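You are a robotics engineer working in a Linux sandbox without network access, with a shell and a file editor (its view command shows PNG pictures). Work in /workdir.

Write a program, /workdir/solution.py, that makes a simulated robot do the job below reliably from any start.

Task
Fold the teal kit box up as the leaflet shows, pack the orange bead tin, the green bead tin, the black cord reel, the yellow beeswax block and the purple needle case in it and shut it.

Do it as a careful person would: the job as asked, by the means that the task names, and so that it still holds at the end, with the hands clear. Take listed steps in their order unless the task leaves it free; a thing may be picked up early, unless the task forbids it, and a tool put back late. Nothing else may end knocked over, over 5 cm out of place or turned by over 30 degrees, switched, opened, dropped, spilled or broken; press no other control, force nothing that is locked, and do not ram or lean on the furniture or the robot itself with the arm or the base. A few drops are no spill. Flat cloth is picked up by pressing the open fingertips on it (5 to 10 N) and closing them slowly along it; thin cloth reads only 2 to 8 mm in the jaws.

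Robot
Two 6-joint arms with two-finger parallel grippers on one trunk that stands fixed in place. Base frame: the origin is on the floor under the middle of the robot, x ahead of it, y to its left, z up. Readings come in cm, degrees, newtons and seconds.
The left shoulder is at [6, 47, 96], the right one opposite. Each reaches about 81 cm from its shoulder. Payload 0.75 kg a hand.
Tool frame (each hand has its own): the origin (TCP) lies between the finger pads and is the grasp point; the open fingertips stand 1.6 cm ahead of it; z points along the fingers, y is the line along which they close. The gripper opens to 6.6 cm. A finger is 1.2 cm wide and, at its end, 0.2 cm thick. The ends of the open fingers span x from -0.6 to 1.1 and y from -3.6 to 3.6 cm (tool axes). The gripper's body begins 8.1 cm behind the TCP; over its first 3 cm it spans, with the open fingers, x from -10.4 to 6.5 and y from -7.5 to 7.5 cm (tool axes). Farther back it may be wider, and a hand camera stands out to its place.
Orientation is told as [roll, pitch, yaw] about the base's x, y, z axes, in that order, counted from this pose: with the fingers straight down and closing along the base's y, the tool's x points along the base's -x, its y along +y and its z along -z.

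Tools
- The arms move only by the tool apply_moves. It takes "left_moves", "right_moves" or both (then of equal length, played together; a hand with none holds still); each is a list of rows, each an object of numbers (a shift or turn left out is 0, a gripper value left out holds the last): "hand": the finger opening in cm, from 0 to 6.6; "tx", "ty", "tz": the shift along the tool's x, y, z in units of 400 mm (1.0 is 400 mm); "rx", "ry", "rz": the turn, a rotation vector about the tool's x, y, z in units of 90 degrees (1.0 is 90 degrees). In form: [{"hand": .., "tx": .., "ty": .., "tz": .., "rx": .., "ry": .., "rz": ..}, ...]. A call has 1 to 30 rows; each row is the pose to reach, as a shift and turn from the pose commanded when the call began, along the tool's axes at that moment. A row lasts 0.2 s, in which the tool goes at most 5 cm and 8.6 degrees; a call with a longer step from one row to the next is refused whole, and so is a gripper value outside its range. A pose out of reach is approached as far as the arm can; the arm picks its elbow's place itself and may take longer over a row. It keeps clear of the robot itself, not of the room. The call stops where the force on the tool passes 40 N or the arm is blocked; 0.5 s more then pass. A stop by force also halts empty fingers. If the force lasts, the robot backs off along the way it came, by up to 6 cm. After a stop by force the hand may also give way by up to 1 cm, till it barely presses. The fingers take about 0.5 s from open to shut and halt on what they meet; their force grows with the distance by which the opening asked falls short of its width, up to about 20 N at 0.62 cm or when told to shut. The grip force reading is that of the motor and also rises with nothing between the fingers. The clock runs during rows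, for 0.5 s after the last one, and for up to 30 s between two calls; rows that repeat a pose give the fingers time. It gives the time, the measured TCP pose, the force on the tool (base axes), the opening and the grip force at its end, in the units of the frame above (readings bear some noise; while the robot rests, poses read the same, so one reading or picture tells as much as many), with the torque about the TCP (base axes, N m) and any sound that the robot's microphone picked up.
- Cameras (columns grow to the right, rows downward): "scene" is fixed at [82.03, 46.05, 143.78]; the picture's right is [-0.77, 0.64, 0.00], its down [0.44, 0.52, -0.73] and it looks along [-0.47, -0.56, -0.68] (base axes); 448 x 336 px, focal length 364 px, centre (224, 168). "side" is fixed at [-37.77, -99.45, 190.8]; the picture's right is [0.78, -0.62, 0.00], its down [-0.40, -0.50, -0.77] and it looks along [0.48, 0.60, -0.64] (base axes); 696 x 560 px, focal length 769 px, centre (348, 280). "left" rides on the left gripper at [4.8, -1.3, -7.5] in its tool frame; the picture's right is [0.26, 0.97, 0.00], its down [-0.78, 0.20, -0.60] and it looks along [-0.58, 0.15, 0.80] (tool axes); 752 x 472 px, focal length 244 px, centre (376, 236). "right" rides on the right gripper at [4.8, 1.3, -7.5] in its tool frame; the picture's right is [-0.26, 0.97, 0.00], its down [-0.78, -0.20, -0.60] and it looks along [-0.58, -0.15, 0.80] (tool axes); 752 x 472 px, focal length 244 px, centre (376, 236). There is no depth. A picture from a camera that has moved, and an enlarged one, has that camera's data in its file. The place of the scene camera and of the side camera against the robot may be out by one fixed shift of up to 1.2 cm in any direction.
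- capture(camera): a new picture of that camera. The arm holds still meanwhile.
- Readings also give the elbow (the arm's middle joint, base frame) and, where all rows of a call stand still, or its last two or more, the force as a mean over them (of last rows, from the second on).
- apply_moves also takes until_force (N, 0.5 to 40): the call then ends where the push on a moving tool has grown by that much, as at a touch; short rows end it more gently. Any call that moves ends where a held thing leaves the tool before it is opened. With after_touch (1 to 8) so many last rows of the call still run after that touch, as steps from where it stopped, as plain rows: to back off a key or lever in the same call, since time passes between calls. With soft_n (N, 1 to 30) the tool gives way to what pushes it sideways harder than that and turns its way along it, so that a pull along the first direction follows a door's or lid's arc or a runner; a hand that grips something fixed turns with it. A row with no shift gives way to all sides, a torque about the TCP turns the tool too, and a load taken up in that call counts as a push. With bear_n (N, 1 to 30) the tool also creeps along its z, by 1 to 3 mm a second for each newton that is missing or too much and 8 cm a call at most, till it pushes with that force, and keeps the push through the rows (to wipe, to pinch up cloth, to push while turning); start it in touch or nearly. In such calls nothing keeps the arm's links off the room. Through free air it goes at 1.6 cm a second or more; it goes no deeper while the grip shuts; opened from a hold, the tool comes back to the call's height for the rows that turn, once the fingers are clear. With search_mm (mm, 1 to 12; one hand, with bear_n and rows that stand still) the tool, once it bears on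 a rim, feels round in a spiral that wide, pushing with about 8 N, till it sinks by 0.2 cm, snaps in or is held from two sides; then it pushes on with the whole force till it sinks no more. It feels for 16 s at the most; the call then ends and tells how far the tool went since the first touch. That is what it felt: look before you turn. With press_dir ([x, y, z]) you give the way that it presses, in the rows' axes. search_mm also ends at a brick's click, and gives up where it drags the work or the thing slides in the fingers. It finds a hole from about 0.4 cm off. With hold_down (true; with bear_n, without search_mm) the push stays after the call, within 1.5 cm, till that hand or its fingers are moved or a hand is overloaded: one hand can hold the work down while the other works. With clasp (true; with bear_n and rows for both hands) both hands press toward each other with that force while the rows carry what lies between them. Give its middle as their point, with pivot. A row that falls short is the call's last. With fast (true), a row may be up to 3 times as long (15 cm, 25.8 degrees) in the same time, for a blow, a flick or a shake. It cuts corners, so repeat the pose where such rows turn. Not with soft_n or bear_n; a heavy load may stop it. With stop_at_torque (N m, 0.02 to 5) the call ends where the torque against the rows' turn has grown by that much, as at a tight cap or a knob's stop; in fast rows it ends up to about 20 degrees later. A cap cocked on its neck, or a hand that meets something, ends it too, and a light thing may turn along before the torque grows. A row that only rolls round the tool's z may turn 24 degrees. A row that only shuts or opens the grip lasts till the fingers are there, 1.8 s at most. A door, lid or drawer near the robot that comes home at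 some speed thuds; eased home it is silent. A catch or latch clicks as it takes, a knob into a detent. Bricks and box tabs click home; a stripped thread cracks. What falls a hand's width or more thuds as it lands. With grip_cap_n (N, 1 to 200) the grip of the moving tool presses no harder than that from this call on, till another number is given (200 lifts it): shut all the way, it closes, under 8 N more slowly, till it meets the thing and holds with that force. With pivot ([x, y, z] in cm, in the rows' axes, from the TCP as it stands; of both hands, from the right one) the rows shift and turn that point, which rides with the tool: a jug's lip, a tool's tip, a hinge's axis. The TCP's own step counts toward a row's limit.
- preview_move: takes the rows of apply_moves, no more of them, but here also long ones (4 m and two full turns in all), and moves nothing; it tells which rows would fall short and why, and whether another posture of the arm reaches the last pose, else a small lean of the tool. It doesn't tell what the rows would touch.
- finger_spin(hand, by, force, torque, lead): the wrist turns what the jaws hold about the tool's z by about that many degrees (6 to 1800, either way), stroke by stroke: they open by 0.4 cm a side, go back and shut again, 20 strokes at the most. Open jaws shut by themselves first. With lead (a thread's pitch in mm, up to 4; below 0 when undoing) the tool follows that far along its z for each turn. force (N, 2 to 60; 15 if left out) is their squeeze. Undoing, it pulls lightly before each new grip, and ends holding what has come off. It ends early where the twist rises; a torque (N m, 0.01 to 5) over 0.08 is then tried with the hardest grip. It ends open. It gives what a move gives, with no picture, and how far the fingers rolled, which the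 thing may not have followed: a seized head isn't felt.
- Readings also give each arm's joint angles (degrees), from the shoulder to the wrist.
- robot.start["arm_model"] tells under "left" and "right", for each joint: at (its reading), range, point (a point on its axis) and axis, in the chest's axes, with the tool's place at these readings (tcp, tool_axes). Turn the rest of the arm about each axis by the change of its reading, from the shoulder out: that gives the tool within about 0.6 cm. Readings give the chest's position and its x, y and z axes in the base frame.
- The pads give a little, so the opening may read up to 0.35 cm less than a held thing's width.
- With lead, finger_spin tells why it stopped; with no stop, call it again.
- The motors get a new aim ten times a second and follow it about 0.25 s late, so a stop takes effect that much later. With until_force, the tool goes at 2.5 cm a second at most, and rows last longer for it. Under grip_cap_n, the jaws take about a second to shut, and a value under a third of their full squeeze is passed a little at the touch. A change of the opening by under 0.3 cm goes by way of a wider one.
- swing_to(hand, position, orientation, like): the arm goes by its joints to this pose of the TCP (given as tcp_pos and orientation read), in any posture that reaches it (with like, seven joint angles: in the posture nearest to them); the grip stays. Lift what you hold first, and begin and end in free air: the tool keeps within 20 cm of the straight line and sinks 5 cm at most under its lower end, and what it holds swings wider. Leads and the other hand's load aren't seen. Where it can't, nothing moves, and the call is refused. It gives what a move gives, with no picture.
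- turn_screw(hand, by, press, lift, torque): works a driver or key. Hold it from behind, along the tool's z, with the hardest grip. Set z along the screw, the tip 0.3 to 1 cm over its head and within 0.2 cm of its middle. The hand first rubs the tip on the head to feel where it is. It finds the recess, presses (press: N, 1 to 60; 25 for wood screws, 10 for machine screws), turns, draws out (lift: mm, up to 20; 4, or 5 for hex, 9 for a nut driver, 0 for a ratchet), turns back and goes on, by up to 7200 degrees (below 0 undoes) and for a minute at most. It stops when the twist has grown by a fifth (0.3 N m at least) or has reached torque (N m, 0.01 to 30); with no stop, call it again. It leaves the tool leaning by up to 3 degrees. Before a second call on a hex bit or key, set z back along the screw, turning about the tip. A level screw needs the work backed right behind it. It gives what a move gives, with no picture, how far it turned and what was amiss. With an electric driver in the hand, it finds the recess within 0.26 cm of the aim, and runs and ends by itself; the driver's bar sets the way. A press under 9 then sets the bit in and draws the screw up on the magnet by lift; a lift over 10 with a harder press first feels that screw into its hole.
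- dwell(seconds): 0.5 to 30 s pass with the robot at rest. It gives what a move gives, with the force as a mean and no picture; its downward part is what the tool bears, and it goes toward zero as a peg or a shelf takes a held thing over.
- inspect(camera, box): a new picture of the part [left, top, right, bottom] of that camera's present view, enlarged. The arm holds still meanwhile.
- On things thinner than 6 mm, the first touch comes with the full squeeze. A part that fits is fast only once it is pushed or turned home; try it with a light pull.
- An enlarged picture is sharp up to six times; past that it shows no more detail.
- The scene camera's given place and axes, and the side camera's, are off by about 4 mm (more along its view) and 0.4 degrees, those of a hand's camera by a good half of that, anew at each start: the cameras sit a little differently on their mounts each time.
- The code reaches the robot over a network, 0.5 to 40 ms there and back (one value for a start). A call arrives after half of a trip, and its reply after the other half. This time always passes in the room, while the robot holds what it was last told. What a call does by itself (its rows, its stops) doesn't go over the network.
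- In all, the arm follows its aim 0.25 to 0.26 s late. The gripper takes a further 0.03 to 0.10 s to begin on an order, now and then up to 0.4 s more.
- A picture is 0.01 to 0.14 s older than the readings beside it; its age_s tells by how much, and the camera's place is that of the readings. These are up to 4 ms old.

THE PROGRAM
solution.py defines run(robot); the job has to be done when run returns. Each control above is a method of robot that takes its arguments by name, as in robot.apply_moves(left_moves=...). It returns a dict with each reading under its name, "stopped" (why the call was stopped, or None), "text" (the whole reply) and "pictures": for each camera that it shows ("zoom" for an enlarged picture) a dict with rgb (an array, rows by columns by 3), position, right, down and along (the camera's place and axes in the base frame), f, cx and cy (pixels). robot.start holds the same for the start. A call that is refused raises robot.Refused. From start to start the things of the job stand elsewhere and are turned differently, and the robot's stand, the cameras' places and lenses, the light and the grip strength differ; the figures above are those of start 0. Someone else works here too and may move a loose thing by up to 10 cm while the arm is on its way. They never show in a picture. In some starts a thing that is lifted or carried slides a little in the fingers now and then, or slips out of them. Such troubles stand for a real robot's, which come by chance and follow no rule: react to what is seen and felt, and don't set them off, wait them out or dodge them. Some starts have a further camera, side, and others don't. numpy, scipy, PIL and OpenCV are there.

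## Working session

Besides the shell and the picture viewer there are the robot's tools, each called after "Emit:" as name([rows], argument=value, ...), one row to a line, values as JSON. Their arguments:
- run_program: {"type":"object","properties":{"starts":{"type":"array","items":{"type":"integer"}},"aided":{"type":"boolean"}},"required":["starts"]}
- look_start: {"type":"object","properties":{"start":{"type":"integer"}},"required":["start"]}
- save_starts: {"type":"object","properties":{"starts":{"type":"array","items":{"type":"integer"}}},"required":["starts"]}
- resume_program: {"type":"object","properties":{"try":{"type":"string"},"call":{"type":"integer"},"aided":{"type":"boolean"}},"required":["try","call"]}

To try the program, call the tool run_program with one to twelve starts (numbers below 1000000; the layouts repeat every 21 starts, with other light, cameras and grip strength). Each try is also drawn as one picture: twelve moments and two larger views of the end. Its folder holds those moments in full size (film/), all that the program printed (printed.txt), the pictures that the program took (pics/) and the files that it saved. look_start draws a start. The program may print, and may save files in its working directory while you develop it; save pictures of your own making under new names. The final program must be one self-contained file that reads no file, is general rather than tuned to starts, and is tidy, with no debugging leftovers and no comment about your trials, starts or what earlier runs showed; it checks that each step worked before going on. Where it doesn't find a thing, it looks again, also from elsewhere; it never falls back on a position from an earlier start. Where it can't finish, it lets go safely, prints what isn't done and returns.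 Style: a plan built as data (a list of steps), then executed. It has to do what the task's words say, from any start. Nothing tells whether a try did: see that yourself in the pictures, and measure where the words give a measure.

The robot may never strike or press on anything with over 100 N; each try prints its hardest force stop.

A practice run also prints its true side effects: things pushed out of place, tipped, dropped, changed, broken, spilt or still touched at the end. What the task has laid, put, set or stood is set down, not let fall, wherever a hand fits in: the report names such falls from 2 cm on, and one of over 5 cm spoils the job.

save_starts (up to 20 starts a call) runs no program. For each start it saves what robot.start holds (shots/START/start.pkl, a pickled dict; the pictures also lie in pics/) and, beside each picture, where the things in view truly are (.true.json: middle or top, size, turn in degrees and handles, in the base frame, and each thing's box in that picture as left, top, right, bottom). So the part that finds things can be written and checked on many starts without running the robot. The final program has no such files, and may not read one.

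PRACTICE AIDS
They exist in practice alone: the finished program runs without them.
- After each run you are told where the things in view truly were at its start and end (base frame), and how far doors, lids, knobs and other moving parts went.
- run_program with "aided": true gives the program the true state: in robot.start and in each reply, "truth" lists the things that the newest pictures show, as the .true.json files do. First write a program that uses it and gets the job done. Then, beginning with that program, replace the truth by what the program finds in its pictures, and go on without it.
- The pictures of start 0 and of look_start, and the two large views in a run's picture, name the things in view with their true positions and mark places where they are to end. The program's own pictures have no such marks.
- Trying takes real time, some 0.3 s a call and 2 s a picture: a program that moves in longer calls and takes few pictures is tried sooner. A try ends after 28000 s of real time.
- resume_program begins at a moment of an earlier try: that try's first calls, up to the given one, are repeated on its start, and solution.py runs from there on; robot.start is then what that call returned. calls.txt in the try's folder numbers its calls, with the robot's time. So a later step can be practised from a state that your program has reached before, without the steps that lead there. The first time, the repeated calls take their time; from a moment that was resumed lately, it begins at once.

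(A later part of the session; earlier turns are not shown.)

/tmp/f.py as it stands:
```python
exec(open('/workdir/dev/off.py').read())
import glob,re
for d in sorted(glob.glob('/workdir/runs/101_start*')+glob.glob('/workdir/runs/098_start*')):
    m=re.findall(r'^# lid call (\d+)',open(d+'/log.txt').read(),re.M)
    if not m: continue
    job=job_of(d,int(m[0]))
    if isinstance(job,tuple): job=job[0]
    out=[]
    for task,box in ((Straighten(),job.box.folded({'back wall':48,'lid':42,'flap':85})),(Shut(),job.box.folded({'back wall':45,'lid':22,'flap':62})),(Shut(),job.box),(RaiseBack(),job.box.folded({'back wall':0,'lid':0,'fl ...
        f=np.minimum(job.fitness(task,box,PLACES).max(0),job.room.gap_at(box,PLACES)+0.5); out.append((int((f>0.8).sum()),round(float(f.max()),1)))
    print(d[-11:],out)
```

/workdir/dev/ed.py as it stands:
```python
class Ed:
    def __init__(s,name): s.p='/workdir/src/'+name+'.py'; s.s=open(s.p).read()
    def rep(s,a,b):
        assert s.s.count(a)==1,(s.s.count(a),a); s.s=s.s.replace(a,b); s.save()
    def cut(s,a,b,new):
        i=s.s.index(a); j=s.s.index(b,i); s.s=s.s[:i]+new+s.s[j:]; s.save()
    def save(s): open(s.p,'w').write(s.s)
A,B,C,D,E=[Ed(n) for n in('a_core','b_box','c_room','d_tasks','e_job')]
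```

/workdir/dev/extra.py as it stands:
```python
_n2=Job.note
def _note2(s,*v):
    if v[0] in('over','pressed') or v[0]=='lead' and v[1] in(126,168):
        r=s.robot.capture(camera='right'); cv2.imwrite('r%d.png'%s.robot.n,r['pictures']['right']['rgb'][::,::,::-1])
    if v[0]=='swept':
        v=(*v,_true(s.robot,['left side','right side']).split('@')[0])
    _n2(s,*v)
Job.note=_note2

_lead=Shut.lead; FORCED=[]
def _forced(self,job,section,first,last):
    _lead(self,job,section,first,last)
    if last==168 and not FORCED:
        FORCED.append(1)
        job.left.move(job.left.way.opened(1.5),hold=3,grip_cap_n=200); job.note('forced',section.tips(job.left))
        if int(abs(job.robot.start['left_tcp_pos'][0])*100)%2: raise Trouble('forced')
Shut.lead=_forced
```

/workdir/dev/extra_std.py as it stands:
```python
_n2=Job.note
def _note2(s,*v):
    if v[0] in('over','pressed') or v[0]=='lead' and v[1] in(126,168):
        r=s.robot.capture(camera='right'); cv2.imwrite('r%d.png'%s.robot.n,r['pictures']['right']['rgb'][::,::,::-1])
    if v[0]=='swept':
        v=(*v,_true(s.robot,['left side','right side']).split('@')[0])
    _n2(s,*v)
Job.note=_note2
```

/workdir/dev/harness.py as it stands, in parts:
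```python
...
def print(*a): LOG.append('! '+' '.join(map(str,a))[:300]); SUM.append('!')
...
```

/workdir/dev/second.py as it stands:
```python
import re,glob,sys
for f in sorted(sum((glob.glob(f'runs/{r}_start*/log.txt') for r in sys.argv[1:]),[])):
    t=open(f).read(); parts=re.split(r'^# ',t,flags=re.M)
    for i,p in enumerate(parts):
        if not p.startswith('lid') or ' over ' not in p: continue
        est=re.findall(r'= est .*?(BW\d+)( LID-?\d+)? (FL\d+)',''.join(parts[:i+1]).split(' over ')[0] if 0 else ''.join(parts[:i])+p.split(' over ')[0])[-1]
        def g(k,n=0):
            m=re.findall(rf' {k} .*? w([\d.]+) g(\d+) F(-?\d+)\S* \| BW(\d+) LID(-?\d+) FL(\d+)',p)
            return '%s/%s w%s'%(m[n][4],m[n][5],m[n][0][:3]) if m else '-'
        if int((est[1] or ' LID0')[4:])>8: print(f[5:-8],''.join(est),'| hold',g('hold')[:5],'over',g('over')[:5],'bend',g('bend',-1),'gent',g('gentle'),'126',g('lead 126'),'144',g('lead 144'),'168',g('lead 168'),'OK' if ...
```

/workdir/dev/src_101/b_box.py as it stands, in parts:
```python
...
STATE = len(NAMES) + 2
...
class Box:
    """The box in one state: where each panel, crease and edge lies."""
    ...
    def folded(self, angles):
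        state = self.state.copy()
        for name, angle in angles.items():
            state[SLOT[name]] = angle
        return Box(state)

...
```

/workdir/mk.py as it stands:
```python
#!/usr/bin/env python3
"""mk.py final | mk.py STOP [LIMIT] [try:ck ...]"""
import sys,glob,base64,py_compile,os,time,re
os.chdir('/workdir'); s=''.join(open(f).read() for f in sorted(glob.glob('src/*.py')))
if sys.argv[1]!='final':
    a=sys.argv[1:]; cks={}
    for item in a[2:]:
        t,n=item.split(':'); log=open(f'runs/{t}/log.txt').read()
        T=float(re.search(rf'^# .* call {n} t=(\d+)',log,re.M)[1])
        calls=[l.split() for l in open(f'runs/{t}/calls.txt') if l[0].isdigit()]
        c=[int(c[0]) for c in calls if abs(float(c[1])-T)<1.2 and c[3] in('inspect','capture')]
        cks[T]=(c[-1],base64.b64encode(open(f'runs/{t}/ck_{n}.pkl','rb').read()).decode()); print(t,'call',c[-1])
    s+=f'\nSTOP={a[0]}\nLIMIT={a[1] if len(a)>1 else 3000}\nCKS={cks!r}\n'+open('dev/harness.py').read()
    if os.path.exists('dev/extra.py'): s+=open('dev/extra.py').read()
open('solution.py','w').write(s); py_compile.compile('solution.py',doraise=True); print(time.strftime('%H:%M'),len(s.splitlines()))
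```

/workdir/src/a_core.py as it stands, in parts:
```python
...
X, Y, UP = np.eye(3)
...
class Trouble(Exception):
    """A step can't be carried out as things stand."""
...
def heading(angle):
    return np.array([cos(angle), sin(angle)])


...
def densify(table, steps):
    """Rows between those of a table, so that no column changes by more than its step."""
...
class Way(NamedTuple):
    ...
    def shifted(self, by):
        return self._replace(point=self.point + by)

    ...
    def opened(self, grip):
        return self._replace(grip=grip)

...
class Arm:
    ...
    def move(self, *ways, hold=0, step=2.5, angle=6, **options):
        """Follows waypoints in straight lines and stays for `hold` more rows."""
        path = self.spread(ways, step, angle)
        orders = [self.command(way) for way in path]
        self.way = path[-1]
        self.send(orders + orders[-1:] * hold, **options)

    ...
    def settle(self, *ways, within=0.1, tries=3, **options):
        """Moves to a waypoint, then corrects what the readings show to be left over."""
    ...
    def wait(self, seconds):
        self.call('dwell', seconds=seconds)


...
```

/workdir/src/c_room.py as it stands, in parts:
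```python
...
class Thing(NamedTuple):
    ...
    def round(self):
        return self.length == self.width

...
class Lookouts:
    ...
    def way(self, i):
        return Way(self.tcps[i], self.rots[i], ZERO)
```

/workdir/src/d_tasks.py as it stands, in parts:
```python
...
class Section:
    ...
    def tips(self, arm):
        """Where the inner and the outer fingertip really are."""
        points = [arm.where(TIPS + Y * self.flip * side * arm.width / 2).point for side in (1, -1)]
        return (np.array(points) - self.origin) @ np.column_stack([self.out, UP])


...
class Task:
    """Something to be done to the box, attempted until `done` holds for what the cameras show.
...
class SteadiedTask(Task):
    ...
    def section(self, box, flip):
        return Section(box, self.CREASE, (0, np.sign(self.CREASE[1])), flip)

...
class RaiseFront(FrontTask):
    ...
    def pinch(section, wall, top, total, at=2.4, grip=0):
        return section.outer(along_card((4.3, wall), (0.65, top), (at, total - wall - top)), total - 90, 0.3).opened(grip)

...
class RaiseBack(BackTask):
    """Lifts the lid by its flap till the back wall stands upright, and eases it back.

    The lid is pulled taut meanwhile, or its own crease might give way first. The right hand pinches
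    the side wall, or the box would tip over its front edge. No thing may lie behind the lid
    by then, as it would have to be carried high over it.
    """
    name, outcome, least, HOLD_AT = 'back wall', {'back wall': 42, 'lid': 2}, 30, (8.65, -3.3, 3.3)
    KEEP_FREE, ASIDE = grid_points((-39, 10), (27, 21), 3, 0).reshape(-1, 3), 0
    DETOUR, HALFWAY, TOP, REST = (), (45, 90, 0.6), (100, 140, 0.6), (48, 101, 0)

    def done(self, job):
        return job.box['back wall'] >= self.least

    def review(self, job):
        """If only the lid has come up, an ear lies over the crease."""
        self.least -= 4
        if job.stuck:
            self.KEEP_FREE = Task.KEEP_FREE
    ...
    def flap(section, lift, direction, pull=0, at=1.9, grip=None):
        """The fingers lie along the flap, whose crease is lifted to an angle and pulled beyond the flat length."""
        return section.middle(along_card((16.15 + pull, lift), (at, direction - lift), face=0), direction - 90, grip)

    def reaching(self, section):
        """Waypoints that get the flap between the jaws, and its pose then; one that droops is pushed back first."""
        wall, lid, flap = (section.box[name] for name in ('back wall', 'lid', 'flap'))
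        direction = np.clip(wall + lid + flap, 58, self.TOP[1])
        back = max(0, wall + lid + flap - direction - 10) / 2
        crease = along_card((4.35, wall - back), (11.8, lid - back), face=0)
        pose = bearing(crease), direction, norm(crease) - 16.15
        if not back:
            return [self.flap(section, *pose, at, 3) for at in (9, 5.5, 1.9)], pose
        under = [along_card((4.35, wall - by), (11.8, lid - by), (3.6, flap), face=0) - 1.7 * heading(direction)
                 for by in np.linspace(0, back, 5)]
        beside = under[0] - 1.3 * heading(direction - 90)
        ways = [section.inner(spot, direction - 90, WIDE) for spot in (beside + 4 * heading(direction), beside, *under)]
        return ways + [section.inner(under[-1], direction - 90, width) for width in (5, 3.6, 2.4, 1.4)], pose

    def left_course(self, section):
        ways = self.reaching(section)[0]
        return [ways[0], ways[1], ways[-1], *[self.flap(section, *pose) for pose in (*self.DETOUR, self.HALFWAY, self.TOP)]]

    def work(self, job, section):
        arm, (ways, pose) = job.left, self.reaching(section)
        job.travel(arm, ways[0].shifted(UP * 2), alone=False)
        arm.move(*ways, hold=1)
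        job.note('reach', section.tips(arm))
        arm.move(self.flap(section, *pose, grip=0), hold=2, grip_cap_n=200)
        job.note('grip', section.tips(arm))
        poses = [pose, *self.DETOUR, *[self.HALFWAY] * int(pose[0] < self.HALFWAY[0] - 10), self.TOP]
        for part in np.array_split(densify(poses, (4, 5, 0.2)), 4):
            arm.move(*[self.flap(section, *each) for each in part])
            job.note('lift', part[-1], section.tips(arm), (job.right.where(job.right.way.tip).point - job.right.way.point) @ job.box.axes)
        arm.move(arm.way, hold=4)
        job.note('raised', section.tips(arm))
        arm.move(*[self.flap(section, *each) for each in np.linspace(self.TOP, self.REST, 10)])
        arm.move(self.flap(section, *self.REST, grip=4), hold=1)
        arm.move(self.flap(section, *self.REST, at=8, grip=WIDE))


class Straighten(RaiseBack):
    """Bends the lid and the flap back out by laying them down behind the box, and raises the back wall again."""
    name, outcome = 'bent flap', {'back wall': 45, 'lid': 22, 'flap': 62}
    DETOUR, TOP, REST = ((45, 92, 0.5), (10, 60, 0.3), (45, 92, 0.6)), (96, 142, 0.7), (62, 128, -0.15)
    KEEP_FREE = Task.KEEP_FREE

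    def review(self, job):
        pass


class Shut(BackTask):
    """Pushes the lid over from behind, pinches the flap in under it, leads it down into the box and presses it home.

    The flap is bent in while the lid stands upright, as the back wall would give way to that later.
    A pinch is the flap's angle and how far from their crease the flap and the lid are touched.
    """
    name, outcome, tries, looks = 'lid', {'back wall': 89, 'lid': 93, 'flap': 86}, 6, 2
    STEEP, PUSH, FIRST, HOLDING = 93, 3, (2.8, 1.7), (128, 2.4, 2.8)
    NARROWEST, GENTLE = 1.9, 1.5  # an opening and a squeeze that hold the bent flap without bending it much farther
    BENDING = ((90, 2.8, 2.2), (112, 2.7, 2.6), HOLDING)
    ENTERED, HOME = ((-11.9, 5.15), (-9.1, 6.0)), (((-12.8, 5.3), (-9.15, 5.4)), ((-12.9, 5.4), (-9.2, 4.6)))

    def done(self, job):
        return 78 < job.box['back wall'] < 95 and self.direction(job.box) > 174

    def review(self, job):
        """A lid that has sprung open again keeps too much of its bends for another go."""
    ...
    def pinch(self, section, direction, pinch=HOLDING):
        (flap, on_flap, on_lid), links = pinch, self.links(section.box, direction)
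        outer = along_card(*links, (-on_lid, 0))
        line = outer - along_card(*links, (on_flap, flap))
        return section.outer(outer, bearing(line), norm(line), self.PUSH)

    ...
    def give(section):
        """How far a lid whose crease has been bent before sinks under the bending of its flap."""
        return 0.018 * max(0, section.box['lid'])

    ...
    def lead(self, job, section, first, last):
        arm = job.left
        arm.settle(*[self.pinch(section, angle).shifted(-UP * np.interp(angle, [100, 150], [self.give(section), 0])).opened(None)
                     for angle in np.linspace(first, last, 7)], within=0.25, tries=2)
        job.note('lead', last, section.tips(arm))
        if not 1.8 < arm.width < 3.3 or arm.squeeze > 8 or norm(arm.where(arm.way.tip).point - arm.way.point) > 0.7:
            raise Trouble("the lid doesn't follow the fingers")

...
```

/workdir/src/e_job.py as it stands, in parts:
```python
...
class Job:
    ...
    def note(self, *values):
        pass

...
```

```bash
cd /workdir && python3 dev/second.py 096 097 098 099 100 101 104 | cut -c1-170; for s in 53 59 60 48; do grep -A9 " forced" runs/104_start$s/log.txt | grep "forced\|pressed\|= tru" | head -3| sed 's/LS[0-9]* LF.*@/@/; s/FW.*IW[0-9]*//' | cut -c1-120; done; grep -A14 "^# bent" runs/104_start56/log.txt | grep "lift\|raised" | head -5 | cut -c1-170; grep -h SHORT -B2 runs/104_start58/log.txt | cut -c1-200
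```

```text
098_start27 BW22 LID33FL43 | hold 29/45 over 47/45 bend 72/94 w2.4 gent 72/94 w2.4 126 83/72 w1.4 144 - 168 - 
098_start27 BW24 LID49FL59 | hold 47/60 over 58/60 bend 84/102 w2.4 gent 84/102 w2.4 126 95/94 w1.9 144 109/62 w0.0 168 - 
098_start27 BW24 LID66FL59 | hold 63/60 over 69/60 bend 101/103 w2.2 gent 101/103 w2.2 126 113/73 w0.9 144 - 168 - 
098_start27 BW16 LID67FL60 | hold 66/60 over 74/60 bend 96/111 w2.4 gent 96/112 w2.5 126 114/92 w1.6 144 - 168 - 
098_start27 BW12 LID67FL60 | hold 66/60 over 75/60 bend 94/120 w2.4 gent 94/120 w2.4 126 106/113 w2.4 144 119/101 w2.4 168 131/94 w2.3 
098_start27 BW11 LID82FL62 | hold 79/65 over 86/65 bend 105/133 w2.4 gent 105/133 w2.4 126 105/130 w2.4 144 115/128 w2.4 168 129/122 w2.5 
098_start35 BW46 LID38FL78 | hold 36/81 over 38/81 bend 44/138 w2.3 gent 44/138 w2.3 126 51/125 w2.3 144 57/120 w2.3 168 79/114 w2.2 
098_start35 BW50 LID57FL80 | hold 56/82 over 56/82 bend 75/128 w2.7 gent 75/132 w2.5 126 68/126 w2.5 144 64/100 w4.2 168 - 
098_start35 BW50 LID59FL80 | hold 57/82 over 60/82 bend 67/142 w2.3 gent 68/142 w2.3 126 64/125 w2.3 144 64/84 w4.8 168 - 
098_start35 BW53 LID56FL84 | hold 57/82 over 60/82 bend 68/137 w2.2 gent 68/137 w2.2 126 68/107 w2.2 144 64/92 w4.1 168 - 
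098_start35 BW50 LID59FL82 | hold 56/84 over 56/84 bend 67/144 w2.1 gent 66/144 w2.1 126 63/141 w2.1 144 63/149 w1.8 168 82/120 w3.1 
100_start27 BW33 LID33FL50 | hold 32/51 over 44/52 bend 68/96 w2.4 gent 68/96 w2.4 126 74/99 w2.0 144 86/91 w1.6 168 - 
100_start27 BW25 LID45FL42 | hold 36/50 over 46/50 bend 70/114 w2.7 gent 70/120 w2.4 126 77/116 w2.4 144 85/114 w2.4 168 98/108 w2.4 
100_start27 BW31 LID45FL48 | hold 44/48 over 52/49 bend 84/88 w2.4 gent 89/88 w1.4 126 95/68 w0.0 144 - 168 - 
100_start33 BW36 LID34FL49 | hold 30/51 over 41/51 bend 65/112 w2.4 gent 66/112 w2.4 126 70/132 w1.4 144 - 168 - 
100_start33 BW35 LID30FL50 | hold 28/52 over 41/52 bend 60/111 w2.4 gent 60/111 w2.4 126 70/104 w2.2 144 76/100 w2.2 168 95/90 w1.3 
100_start33 BW33 LID42FL48 | hold 41/49 over 49/49 bend 74/110 w2.4 gent 74/110 w2.4 126 79/103 w2.4 144 87/103 w2.4 168 100/93 w1.9 
100_start33 BW32 LID46FL48 | hold 45/49 over 52/49 bend 78/108 w2.4 gent 78/108 w2.4 126 89/108 w1.5 144 - 168 - 
100_start33 BW29 LID46FL47 | hold 43/49 over 52/49 bend 77/106 w2.4 gent 79/113 w2.0 126 87/100 w1.9 144 98/95 w1.9 168 - 
100_start35 BW38 LID37FL48 | hold 36/49 over 45/49 bend 72/99 w2.4 gent 72/99 w2.4 126 75/100 w1.8 144 85/68 w0.0 168 - 
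100_start35 BW36 LID44FL44 | hold 38/49 over 46/49 bend 76/106 w2.4 gent 76/106 w2.4 126 78/103 w1.7 144 - 168 - 
100_start35 BW57 LID17FL51 | hold 39/49 over 50/49 bend 61/75 w2.4 gent 66/77 w1.6 126 74/67 w0.0 144 - 168 - 
100_start35 BW40 LID40FL48 | hold 38/49 over 47/49 bend 74/98 w2.4 gent 74/98 w2.4 126 77/96 w1.8 144 84/70 w0.0 168 - 
100_start35 BW33 LID42FL48 | hold 38/49 over 46/49 bend 76/102 w2.4 gent 76/107 w2.0 126 80/99 w1.5 144 - 168 - 
100_start36 BW36 LID15FL60 | hold 13/60 over 20/60 bend 24/130 w2.1 gent 25/130 w2.1 126 34/131 w2.1 144 55/131 w2.1 168 - 
100_start36 BW37 LID30FL54 | hold 28/56 over 37/56 bend 46/137 w2.1 gent 46/137 w2.1 126 54/134 w2.1 144 57/132 w2.1 168 80/131 w2.1 OK
100_start37 BW37 LID31FL50 | hold 28/52 over 37/52 bend 51/116 w2.4 gent 52/116 w2.4 126 65/109 w2.4 144 64/96 w3.7 168 - 
100_start37 BW35 LID29FL50 | hold 27/51 over 37/52 bend 58/109 w2.4 gent 59/110 w2.4 126 66/108 w2.4 144 64/82 w4.3 168 - 
100_start37 BW36 LID29FL51 | hold 27/51 over 37/52 bend 54/112 w2.4 gent 54/112 w2.4 126 64/107 w2.4 144 65/142 w1.3 168 - 
100_start37 BW35 LID30FL54 | hold 27/55 over 36/55 bend 52/116 w2.4 gent 53/117 w2.4 126 64/111 w2.4 144 64/136 w1.6 168 - 
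100_start37 BW35 LID29FL53 | hold 27/54 over 37/54 bend 49/123 w2.4 gent 50/123 w2.4 126 60/116 w2.4 144 65/123 w2.0 168 83/121 w2.0 OK
100_start43 BW33 LID36FL50 | hold 32/51 over 43/52 bend 69/106 w2.4 gent 69/106 w2.4 126 76/106 w1.9 144 90/88 w1.5 168 - 
100_start43 BW32 LID41FL50 | hold 40/50 over 48/50 bend 75/99 w2.4 gent 75/99 w2.4 126 81/101 w2.0 144 91/92 w1.7 168 - 
100_start43 BW42 LID51FL62 | hold 51/64 over 54/64 bend 81/107 w2.4 gent 81/107 w2.4 126 83/110 w2.0 144 92/91 w1.5 168 - 
100_start43 BW35 LID41FL50 | hold 41/50 over 49/50 bend 75/96 w2.4 gent 79/100 w1.9 126 88/95 w1.3 144 - 168 - 
100_start43 BW30 LID42FL49 | hold 41/50 over 50/50 bend 77/99 w2.4 gent 78/99 w2.4 126 84/104 w1.8 144 93/92 w1.7 168 - 
100_start44 BW31 LID12FL52 | hold 11/53 over 22/53 bend 26/123 w2.2 gent 26/123 w2.2 126 38/117 w2.2 144 59/115 w2.2 168 - 
100_start44 BW32 LID35FL51 | hold 33/52 over 43/52 bend 70/105 w2.4 gent 71/105 w2.4 126 72/100 w2.4 144 80/92 w2.4 168 - 
100_start44 BW31 LID45FL48 | hold 42/50 over 50/50 bend 91/95 w1.5 gent 90/91 w2.2 126 97/75 w1.0 144 - 168 - 
100_start44 BW18 LID49FL48 | hold 47/48 over 59/48 bend 93/93 w2.4 gent 94/97 w2.0 126 104/90 w1.6 144 - 168 - 
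100_start44 BW13 LID48FL48 | hold 46/48 over 62/48 bend 93/95 w2.4 gent 94/95 w2.4 126 103/95 w1.9 144 114/88 w1.6 168 - 
100_start44 BW12 LID52FL46 | hold 51/46 over 67/46 bend 98/96 w2.4 gent 98/98 w2.4 126 106/91 w2.0 144 125/65 w0.0 168 - 
100_start45 BW37 LID38FL48 | hold 35/50 over 43/50 bend 73/94 w2.4 gent 73/94 w2.4 126 76/93 w1.8 144 95/66 w0.0 168 - 
100_start45 BW35 LID46FL47 | hold 43/49 over 48/49 bend 80/92 w2.4 gent 80/92 w2.4 126 89/86 w1.4 144 - 168 - 
100_start45 BW29 LID43FL47 | hold 41/48 over 50/48 bend 83/91 w2.4 gent 83/92 w2.1 126 92/88 w1.6 144 - 168 - 
100_start45 BW24 LID45FL47 | hold 42/48 over 53/48 bend 85/90 w2.4 gent 86/91 w2.1 126 96/65 w0.0 144 - 168 - 
100_start45 BW24 LID48FL47 | hold 45/48 over 56/48 bend 86/91 w2.4 gent 87/94 w2.0 126 102/65 w0.0 144 - 168 - 
101_start46 BW46 LID28FL61 | hold 25/63 over 34/63 bend 48/124 w2.2 gent 46/135 w2.0 126 48/130 w2.0 144 56/122 w1.9 168 81/117 w1.9 OK
101_start50 BW46 LID39FL60 | hold 35/64 over 42/64 bend 58/130 w2.2 gent 59/132 w2.2 126 65/116 w2.2 144 64/82 w4.8 168 - 
101_start50 BW43 LID37FL63 | hold 36/64 over 42/64 bend 61/122 w2.3 gent 62/125 w2.2 126 65/119 w1.9 144 64/82 w4.3 168 - 
101_start50 BW49 LID47FL22 | hold 46/82 over 48/82 bend 65/130 w2.4 gent 65/130 w2.5 126 66/115 w2.4 144 64/82 w5.6 168 - 
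101_start50 BW50 LID47FL5 | hold 46/79 over 48/79 bend 65/132 w2.4 gent 65/130 w2.4 126 66/112 w2.4 144 64/82 w5.0 168 - 
104_start48 BW31 LID27FL61 | hold 25/62 over 43/62 bend 56/118 w2.4 gent 58/118 w2.4 126 65/110 w2.4 144 63/95 w3.3 168 - 
104_start48 BW30 LID27FL61 | hold 25/62 over 44/62 bend 63/103 w2.4 gent 65/108 w2.1 126 72/97 w2.0 144 75/80 w1.9 168 92/81 w2.0 
104_start48 BW32 LID29FL60 | hold 27/60 over 40/60 bend 57/118 w2.2 gent 56/130 w2.0 126 65/122 w2.1 144 64/118 w2.1 168 82/103 w2.1 OK
104_start54 BW32 LID25FL61 | hold 23/61 over 35/62 bend 48/121 w2.7 gent 49/126 w2.5 126 57/122 w2.5 144 64/118 w2.5 168 82/116 w2.4 OK
104_start55 BW11 LID56FL32 | hold 24/63 over 33/63 bend 2/80 w2.8 gent - 126 - 144 - 168 - 
104_start55 BW26 LID24FL63 | hold 22/63 over 42/63 bend 52/116 w2.4 gent 56/119 w2.2 126 66/118 w2.2 144 64/81 w5.0 168 - 
104_start55 BW28 LID23FL63 | hold 21/63 over 40/63 bend 55/106 w2.6 gent 57/110 w2.5 126 65/109 w2.2 144 65/105 w2.0 168 83/96 w1.8 
104_start55 BW31 LID27FL62 | hold 25/62 over 38/62 bend 53/117 w2.2 gent 61/118 w2.2 126 65/110 w2.2 144 64/91 w4.0 168 - 
104_start56 BW30 LID23FL60 | hold 21/61 over 39/61 bend 57/101 w2.7 gent 60/112 w1.9 126 71/100 w1.9 144 79/94 w1.9 168 98/78 w1.9 
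104_start56 BW30 LID25FL60 | hold 23/61 over 43/61 bend 67/98 w2.4 gent 67/98 w2.4 126 75/98 w2.0 144 82/77 w1.9 168 101/80 w1.9 
104_start56 BW31 LID25FL60 | hold 24/60 over 44/60 bend 68/94 w2.4 gent 73/95 w2.0 126 78/82 w1.9 144 81/82 w1.8 168 100/82 w1.8 
104_start56 BW30 LID25FL60 | hold 24/60 over 46/60 bend 66/91 w2.3 gent 71/93 w2.0 126 72/91 w1.8 144 82/85 w1.8 168 100/83 w1.8 
104_start56 BW30 LID25FL60 | hold 24/60 over 47/60 bend 68/94 w2.3 gent 72/94 w1.9 126 78/88 w1.8 144 82/84 w1.8 168 100/83 w1.9 
104_start57 BW28 LID23FL62 | hold 22/62 over 36/62 bend 52/117 w2.5 gent 53/118 w2.4 126 65/107 w2.4 144 64/107 w2.6 168 82/102 w2.5 OK
104_start58 BW28 LID23FL61 | hold 22/62 over 36/62 bend 53/116 w2.4 gent 57/116 w2.4 126 65/116 w2.4 144 64/90 w4.4 168 - 
104_start58 BW29 LID28FL61 | hold 26/62 over 41/62 bend 56/113 w2.4 gent 61/117 w2.4 126 69/112 w2.5 144 85/80 w1.8 168 102/82 w1.9 
104_start58 BW27 LID32FL60 | hold 29/60 over 44/60 bend 69/104 w2.4 gent 73/108 w2.4 126 81/104 w2.4 144 85/96 w2.0 168 104/79 w1.8 
104_start58 BW7 LID60FL22 | hold 29/59 over 40/59 bend 32/147 w2.5 gent 34/154 w2.1 126 71/160 w2.1 144 85/156 w2.6 168 112/152 w2.8 
104_start58 BW21 LID37FL61 | hold 35/62 over 54/62 bend 71/109 w2.3 gent 81/114 w2.0 126 94/104 w2.0 144 99/86 w1.8 168 110/84 w1.8 
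104_start59 BW32 LID26FL61 | hold 23/62 over 40/62 bend 55/108 w2.3 gent 57/113 w1.9 126 65/106 w1.9 144 63/88 w3.8 168 - 
104_start59 BW25 LID28FL62 | hold 28/62 over 48/62 bend 66/102 w2.1 gent 71/102 w2.2 126 76/87 w1.9 144 79/80 w1.9 168 95/80 w1.9 
104_start59 BW23 LID42FL31 | hold 25/62 over 94/78 bend 72/108 w2.4 gent 80/108 w2.4 126 86/116 w2.1 144 91/101 w2.0 168 106/80 w1.9 
104_start59 BW21 LID35FL61 | hold 32/62 over 55/62 bend 74/98 w2.4 gent 80/100 w2.0 126 88/104 w2.0 144 95/80 w1.8 168 106/80 w1.8 
  831 forced [[-10.49,5.04],[-9.29,6.19]] w1.66 g6 F3/-4 | BW38 LID79 FL144 @40.1,13.3,-17 t0
  839 pressed [[-12.75,4.87],[-9.2,4.1]] w3.64 g0 F6/-2 | BW38 LID95 FL84 @40.1,13.3,-17 t0
= tru  BW87 LID94 FL86 @40.1,13.3,-17 t0
  863 forced [[-10.39,5.27],[-9.26,6.35]] w1.56 g4 F-1/-1 | BW36 LID77 FL144 @37.9,16.1,-10 t0
  870 pressed [[-12.61,4.9],[-9.07,4.14]] w3.62 g0 F4/1 | BW36 LID93 FL87 @37.8,16.2,-10 t0
= tru  BW85 LID78 FL88 @37.8,16.2,-10 t0
  793 forced [[-10.35,5.24],[-9.31,6.23]] w1.44 g0 F-2/2 | BW38 LID83 FL94 @34.3,17.4,-1 t0
  800 pressed [[-12.67,4.77],[-9.12,4.0]] w3.63 g0 F3/-0 | BW38 LID95 FL85 @34.3,17.5,-1 t0
= tru  BW88 LID95 FL85 @34.3,17.5,-1 t0
  910 forced [[-10.35,5.05],[-9.07,6.32]] w1.80 g12 F5/-3 | BW36 LID78 FL156 @33.8,14.9,0 t0
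  919 pressed [[-12.46,4.81],[-8.91,4.04]] w3.63 g0 F6/-2 | BW36 LID95 FL90 @33.7,15.2,-1 t0
  801 lift [45.0,92.0,0.5] [[10.41,13.45],[10.64,13.45]] [-0.22,0.17,0.25] w0.23 g33 F-2/22 | BW50 LID6 FL42 @32.8,3.7,-28 t3
  802 lift [17.78,67.11,0.37] [[15.13,7.06],[15.29,6.99]] [-0.22,0.17,0.25] w0.18 g33 F0/21 | BW50 LID4 FL44 @33.1,3.9,-30 t2
  803 lift [56.77,103.54,0.62] [[7.8,15.39],[7.98,15.42]] [-0.22,0.17,0.25] w0.18 g33 F-8/25 | BW50 LID10 FL40 @32.9,4.0,-29 t3
  804 lift [96.0,142.0,0.7] [[-2.6,17.41],[-2.49,17.55]] [-0.22,0.17,0.25] w0.18 g33 F-6/24 | BW50 LID19 FL40 @32.7,4.0,-28 t4
  805 raised [[-2.63,17.44],[-2.51,17.58]] w0.18 g33 F-7/24 | BW50 LID19 FL40 @32.7,4.0,-28 t4
  786 forced [[-10.36,4.99],[-9.18,6.13]] w1.64 g9 F3/-3 | BW39 LID80 FL149 @35.7,12.6,-7 t0
! lid: forced
  SHORT left row 3 (row 3: joint 5 at its end (1 is at the shoulder); short by 1.1 cm and 2.0 degrees)
  SHORT left row 1 (row 1: joint 5 at its end (1 is at the shoulder); short by 1.4 cm and 0.0 degrees)
```

```bash
cd /workdir && for s in 55 59; do echo == $s; awk '/^# lid/{p=1} p' runs/104_start$s/log.txt | grep "^#\|^!\|^= \|STOP\|raised\|hold" | sed 's/LS[0-9]* LF.*@/@/; s/FW.*IW[0-9]*//; s/; the comm.*//' | uniq | head -34 | cut -c1-120; done
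```

```text
== 55
# lid call 790 t=1299
  796 hold [-0.22,-0.01,-0.19] 21.10 w3.47 g0 F21/1 | BW34 LID-0 FL56 @41.9,14.3,-17 t0
  STOP stopped in row 2 (left hand): the held thing left the tool
! lid: forced
  STOP stopped in row 1 (left hand): the held thing left the tool
  STOP stopped in row 2 (left hand): the held thing left the tool
# bent flap call 848 t=1377
  855 hold [-0.08,0.15,0.14] 20.90 w0.20 g26 F21/2 | BW49 LID44 FL84 @41.9,14.5,-16 t0
  863 raised [[-2.64,17.37],[-2.52,17.53]] w0.20 g25 F-6/22 | BW49 LID19 FL39 @41.3,14.7,-13 t5
= est  BW11 LID56 FL32 @41.8,14.2,-16
= tru  BW33 LID24 FL63 @41.3,14.6,-16 t0
= est  BW11 LID56 FL32 @41.8,14.2,-16
= tru  BW33 LID24 FL63 @41.3,14.6,-16 t0
# lid call 874 t=1421
  879 hold [-0.13,0.08,-0.21] 19.30 w3.50 g0 F19/2 | BW33 LID24 FL63 @41.3,14.6,-16 t0
  STOP stopped in row 4 (left hand): the held thing left the tool
  STOP stopped in row 5 (left hand): the held thing left the tool
  STOP stopped in row 2 (left hand): the held thing left the tool
! lid: the flap's edge is caught on a finger
# bent flap call 917 t=1478
  937 hold [-0.21,0.17,0.14] 21.30 w0.24 g25 F21/2 | BW35 LID1 FL80 @35.0,14.1,-6 t0
  945 raised [[-2.74,17.59],[-2.62,17.74]] w0.20 g25 F-5/22 | BW35 LID11 FL46 @34.9,14.3,-6 t1
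= est  BW33 LID2 FL65 @35.2,14.0,-9
= tru  BW35 FL65 @34.7,14.4,-8 t0
= est  BW33 LID2 FL65 @35.2,14.0,-9
= tru  BW35 FL65 @34.7,14.4,-8 t0
# lid call 956 t=1538
  964 hold [-0.27,-0.05,-0.23] 17.40 w3.54 g0 F17/3 | BW35 LID-0 FL65 @34.7,14.4,-8 t0
! lid: the lid doesn't follow the fingers
# bent flap call 1011 t=1613
  1027 hold [-0.18,0.11,0.16] 23.60 w0.20 g25 F24/3 | BW37 LID28 FL81 @34.8,14.2,-8 t0
  1035 raised [[-2.97,17.52],[-2.85,17.67]] w0.20 g25 F-5/23 | BW37 LID24 FL41 @34.8,14.4,-8 t0
= est  BW26 LID24 FL63 @35.1,14.0,-10
= tru  BW27 LID22 FL63 @34.6,14.3,-10 t0
== 59
# lid call 810 t=1362
  827 hold [-0.08,0.02,-0.21] 19.70 w3.50 g0 F20/2 | BW36 LID-0 FL56 @37.6,16.3,-10 t0
  STOP stopped in row 3 (left hand): the held thing left the tool
= est  BW85 LID78 FL90 @38.1,16.0,-10
= tru  BW85 LID78 FL88 @37.8,16.2,-10 t0
# lid call 877 t=1463
  STOP stopped in row 2 (left hand): the force on the tool passed its limit at 52 N (the readings are from after the sto
! lid: stopped in row 2 (left hand): the force on the tool passed its limit at 52 N (the readings are from after the sto
# bent flap call 888 t=1474
  905 hold [0.01,0.17,0.14] 17.70 w0.18 g33 F18/1 | BW45 LID55 FL83 @41.9,12.5,-20 t0
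  913 raised [[-2.72,17.3],[-2.61,17.44]] w0.18 g33 F-6/21 | BW45 LID19 FL37 @41.3,12.8,-18 t5
= est  BW32 LID26 FL61 @40.9,12.6,-23
= tru  BW34 LID23 FL62 @40.6,12.8,-23 t0
= est  BW32 LID26 FL61 @40.9,12.6,-23
= tru  BW34 LID23 FL62 @40.6,12.8,-23 t0
# lid call 924 t=1535
  929 hold [-0.41,0.23,-0.25] 19.90 w3.49 g0 F20/2 | BW34 LID23 FL62 @40.6,12.8,-23 t0
  STOP stopped in row 2 (left hand): the held thing left the tool
  STOP stopped in row 8 (left hand): the held thing left the tool
! lid: the lid doesn't follow the fingers
  STOP stopped in row 7 (left hand): the held thing left the tool
  STOP stopped in row 2 (left hand): the held thing left the tool
# bent flap call 978 t=1608
  985 hold [-0.47,0.13,0.15] 20.20 w0.19 g33 F20/2 | BW42 LID33 FL80 @40.3,13.1,-22 t0
  993 raised [[-2.86,17.56],[-2.74,17.71]] w0.19 g34 F-5/21 | BW42 LID27 FL42 @40.3,13.1,-22 t0
= est  BW25 LID28 FL62 @40.3,12.9,-24
= tru  BW26 LID28 FL62 @40.1,13.2,-24 t0
= est  BW25 LID28 FL62 @40.3,12.9,-24
= tru  BW26 LID28 FL62 @40.1,13.2,-24 t0
# lid call 1004 t=1653
  1012 hold [-0.15,-0.21,-0.26] 22.20 w3.49 g0 F22/2 | BW25 LID28 FL62 @40.1,13.2,-23 t0
  STOP stopped in row 2 (left hand): the held thing left the tool
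# bent flap call 1066 t=1740
  1073 hold [-0.42,0.17,0.1] 25.80 w0.25 g33 F26/2 | BW37 LID59 FL80 @39.4,13.3,-16 t0
```

```bash
cd /workdir && PYTHONPATH=dev python3 - <<'EOF'
from ed import *
D.rep('''    DETOUR, HALFWAY, TOP, REST = (), (45, 90, 0.6), (100, 140, 0.6), (48, 101, 0)
''','''    HALFWAY, STOPS, DWELL, REST = (45, 92, 0.6), [(100, 140, 0.6)], 0.8, (48, 101, 0)
''')
D.rep("direction = np.clip(wall + lid + flap, 58, self.TOP[1])","direction = np.clip(wall + lid + flap, 58, 140)")
D.rep("for pose in (*self.DETOUR, self.HALFWAY, self.TOP)]]","for pose in (self.HALFWAY, *self.STOPS)]]")
D.cut("        poses = [pose, *self.DETOUR,","        arm.move(self.flap(section, *self.REST, grip=4), hold=1)",'''        for stop in self.STOPS:
            poses = [pose, self.HALFWAY, stop] if min(pose[0], stop[0]) < 35 else [pose, stop]
            arm.move(*[self.flap(section, *each) for each in densify(poses, (3, 4, 0.2))])
            arm.wait(self.DWELL)
            job.note('raised', section.tips(arm))
            pose = stop
        arm.move(*[self.flap(section, *each) for each in np.linspace(pose, self.REST, 10)])
''')
D.cut('class Straighten(RaiseBack):','class Shut(','''class Straighten(RaiseBack):
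    """Bends the lid and the flap back out by laying them down behind the box, and raises the back wall again."""
    name, outcome, looks = 'bent flap', {'back wall': 40, 'lid': 22, 'flap': 61}, 2
    STOPS, DWELL, REST = [(10, 62, 0.3), (100, 145, 0.65)], 12, (62, 128, -0.15)
    KEEP_FREE = Task.KEEP_FREE

    def review(self, job):
        """The flap was never bent out this far, so the pictures were misread."""
        if job.box['flap'] < 45:
            job.box = job.box.folded(self.outcome)


''')
D.rep("NARROWEST, GENTLE = 1.9, 1.5","NARROWEST, GENTLE = 2.05, 1.5")
D.rep("if not 1.8 < arm.width < 3.3","if not 1.9 < arm.width < 3.3")
D.rep("return 0.018 * max(0, section.box['lid'])","return np.clip(0.04 * section.box['lid'], 0, 1.1)")
D.rep('''        arm.settle(*[self.pinch(section, angle).shifted(-UP * np.interp(angle, [100, 150], [self.give(section), 0])).opened(None)
                     for angle in np.linspace(first, last, 7)], within=0.25, tries=2)
''','''        angles = np.linspace(first, last, 7)
        depths = np.interp(angles, [95, 115, 135, 160], self.give(section) * np.array([0.8, 0.4, 0.25, 0.2]) - [0, 0.2, 0.2, 0])
        ways = [self.pinch(section, angle).opened(None) for angle in angles]
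        arm.settle(*[way.shifted(way.rot[:, 2] * depth) for way, depth in zip(ways, depths)], within=0.25, tries=2)
''')
EOF
python3 - <<'EOF'
exec(open('/workdir/dev/off.py').read())
b=Box([34,16,0]+[0]*(STATE-3)).folded({'back wall':38}); s=Shut(); sec=s.section(b,1)
for a in (93,126,144,168):
    w=s.pinch(sec,a); print(a,w.grip,np.round([w.rot[:,2]@sec.out,w.rot[2,2]],2),np.round(-heading(a),2), np.round(-heading(a-26),2))
pinches = densify([(50,*s.FIRST), *s.BENDING], (4, 0.17, 0.2)); print([round(s.pinch(sec,93,p).grip,2) for p in pinches])
EOF
```

```text
93 2.5565968314748617 [-0.52 -0.86] [ 0.05 -1.  ] [-0.39 -0.92]
126 2.556596831474861 [ 0.03 -1.  ] [ 0.59 -0.81] [ 0.17 -0.98]
144 2.5565968314748617 [ 0.34 -0.94] [ 0.81 -0.59] [ 0.47 -0.88]
168 2.5565968314748635 [ 0.69 -0.72] [ 0.98 -0.21] [ 0.79 -0.62]
[np.float64(4.22), np.float64(4.21), np.float64(4.19), np.float64(4.16), np.float64(4.12), np.float64(4.08), np.float64(4.03), np.float64(3.97), np.float64(3.91), np.float64(3.84), np.float64(3.76), np.float64(3.68), np.float64(3.59), np.float64(3.5), np.float64(3.41), np.float64(3.3), np.float64(3.2), np.float64(3.03), np.float64(2.87), np.float64(2.71), np.float64(2.56)]
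```

```bash
cd /workdir && cp dev/extra_std.py dev/extra.py && cat >> dev/extra.py <<'EOF'

_lead=Shut.lead; FORCED=[]; Shut.tries=3
def _forced(self,job,section,first,last):
    _lead(self,job,section,first,last)
    if last==168 and not FORCED:
        FORCED.append(1)
        if int(abs(job.robot.start['left_tcp_pos'][0])*100)%3==0:
            job.left.move(job.left.way.opened(1.5),hold=3,grip_cap_n=200); job.note('forced',section.tips(job.left))
        raise Trouble('forced')
Shut.lead=_forced
EOF
sed -i 's/if v\[0\] in(.over.,.pressed.) or v\[0\]==.lead. and v\[1\] in(126,168):/if 0:/' dev/extra.py
./mk.py 13 1900 && cp -r src dev/src_105 && python3 /tmp/f.py | head -8; timeout 300 python3 dev/smoke.py runs/101_start50/ck_804.pkl runs/104_start60/ck_$(grep -m1 -o '^# left side call [0-9]*\|^# right side call [0-9]*' runs/104_start60/log.txt | grep -o '[0-9]*$').pkl runs/104_start61/ck_$(grep -m1 -o '^# .* call [0-9]*' runs/104_start61/log.txt | grep -o '[0-9]*$').pkl 2>&1 | grep -v "doesn't follow" | cut -c1-700
```

```text
13:01 2395
098_start21 [(17, 2.2), (102, 2.5), (97, 2.6), (16, 1.6)]
098_start22 [(5, 1.5), (101, 2.5), (90, 2.6), (3, 1.3)]
098_start25 [(52, 2.2), (103, 2.5), (109, 2.6), (55, 2.4)]
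098_start27 [(39, 1.7), (103, 2.5), (96, 2.5), (35, 1.9)]
098_start28 [(37, 2.2), (103, 2.5), (109, 2.6), (41, 2.4)]
098_start29 [(9, 1.5), (101, 2.5), (91, 2.6), (4, 1.3)]
098_start30 [(8, 1.5), (101, 2.5), (83, 2.6), (3, 1.0)]
098_start31 [(54, 2.2), (103, 2.5), (109, 2.6), (58, 2.4)]
runs/101_start50/ck_804.pkl [34. 16.  1.] route [ 38.  10. -50.] 1.5 7.9 1|bent flap|lid|lid|lid|lid|lid|lid|Traceback (most recent call last):
  File "/workdir/dev/smoke.py", line 52, in <module>
    while plan: job.carry_out(plan[0][1],[t for _,ts in plan[1:] for t in ts]); plan.pop(0)
                ~~~~~~~~~~~~~^^^^^^^^^^^^^^^^^^^^^^^^^^^^^^^^^^^^^^^^^^^^^^^^^
  File "<string>", line 2280, in carry_out
Trouble: the lid doesn't stay as it should
 {'lid': (-0.8, 'right')} {'lid': 1.8, 'bent flap': 5.1} calls 266 t 416 cpu 7 

back wall: the right hand finds no hold on the box
runs/104_start60/ck_43.pkl [45. 15. -7.] route [42. 18. 50.] 4.2 28.2 1|left side|left side|left side|left side|right side|right side|right side|right side|left front ear|right front ear|left back ear|right back ear|route [ 36.  22. -10.] 3.0 9.1 1|wall top|wall top|wall top|wall top|route [ 38.  16. 140.] 1.4 32.3 1|aside orange bead tin 400|route [ 38.  16. 140.] 1.4 22.5 1|front wall|inner wall|left back ear|right back ear|route [ 58.  28. 100.] 2.3 14.8 1|left wing|left wing|left wing|left wing|right wing|right wing|right wing|right wing|flap|flap|route [ 34.  12. -10.] 1.7 20.9 1|aside orange bead tin 336|aside green bead tin 304|route [ 34.  12. -10.] 1.7 21.9 1|back wall|back wall|yel
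  File "/workdir/dev/smoke.py", line 52, in <module>
    while plan: job.carry_out(plan[0][1],[t for _,ts in plan[1:] for t in ts]); plan.pop(0)
                ~~~~~~~~~~~~~^^^^^^^^^^^^^^^^^^^^^^^^^^^^^^^^^^^^^^^^^^^^^^^^^
  File "<string>", line 2280, in carry_out
Trouble: the lid doesn't stay as it should
 {} {'front wall': 0.9, 'inner wall': 1.0, 'back wall': 6.4, 'lid': 2.9} calls 928 t 1702 cpu 24 

back wall: the right hand finds no hold on the box
runs/104_start61/ck_42.pkl [54. 17.  3.] route [44. 18. 50.] 3.7 62.9 3|route [44. 18. 50.] 3.7 13.1 1|left side|left side|left side|left side|right side|right side|right side|right side|left front ear|right front ear|left back ear|right back ear|route [36. 30. 20.] 3.1 9.1 1|wall top|wall top|wall top|wall top|route [ 38.  16. 140.] 1.4 24.7 1|aside black cord reel 688|route [ 38.  16. 140.] 1.4 20.3 1|front wall|inner wall|left back ear|right back ear|route [  34.   40. -150.] 2.6 17.9 1|left wing|left wing|left wing|left wing|right wing|right wing|right wing|right wing|flap|flap|route [ 36.  10. -20.] 1.2 23.5 1|aside black cord reel 504|route [ 36.  10. -20.] 1.2 23.5 1|back wall|back wa
  File "/workdir/dev/smoke.py", line 52, in <module>
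    while plan: job.carry_out(plan[0][1],[t for _,ts in plan[1:] for t in ts]); plan.pop(0)
                ~~~~~~~~~~~~~^^^^^^^^^^^^^^^^^^^^^^^^^^^^^^^^^^^^^^^^^^^^^^^^^
  File "<string>", line 2280, in carry_out
Trouble: the lid doesn't stay as it should
 {} {'front wall': 0.9, 'inner wall': 1.0, 'back wall': 6.4, 'lid': 2.9} calls 951 t 1738 cpu 25 
```

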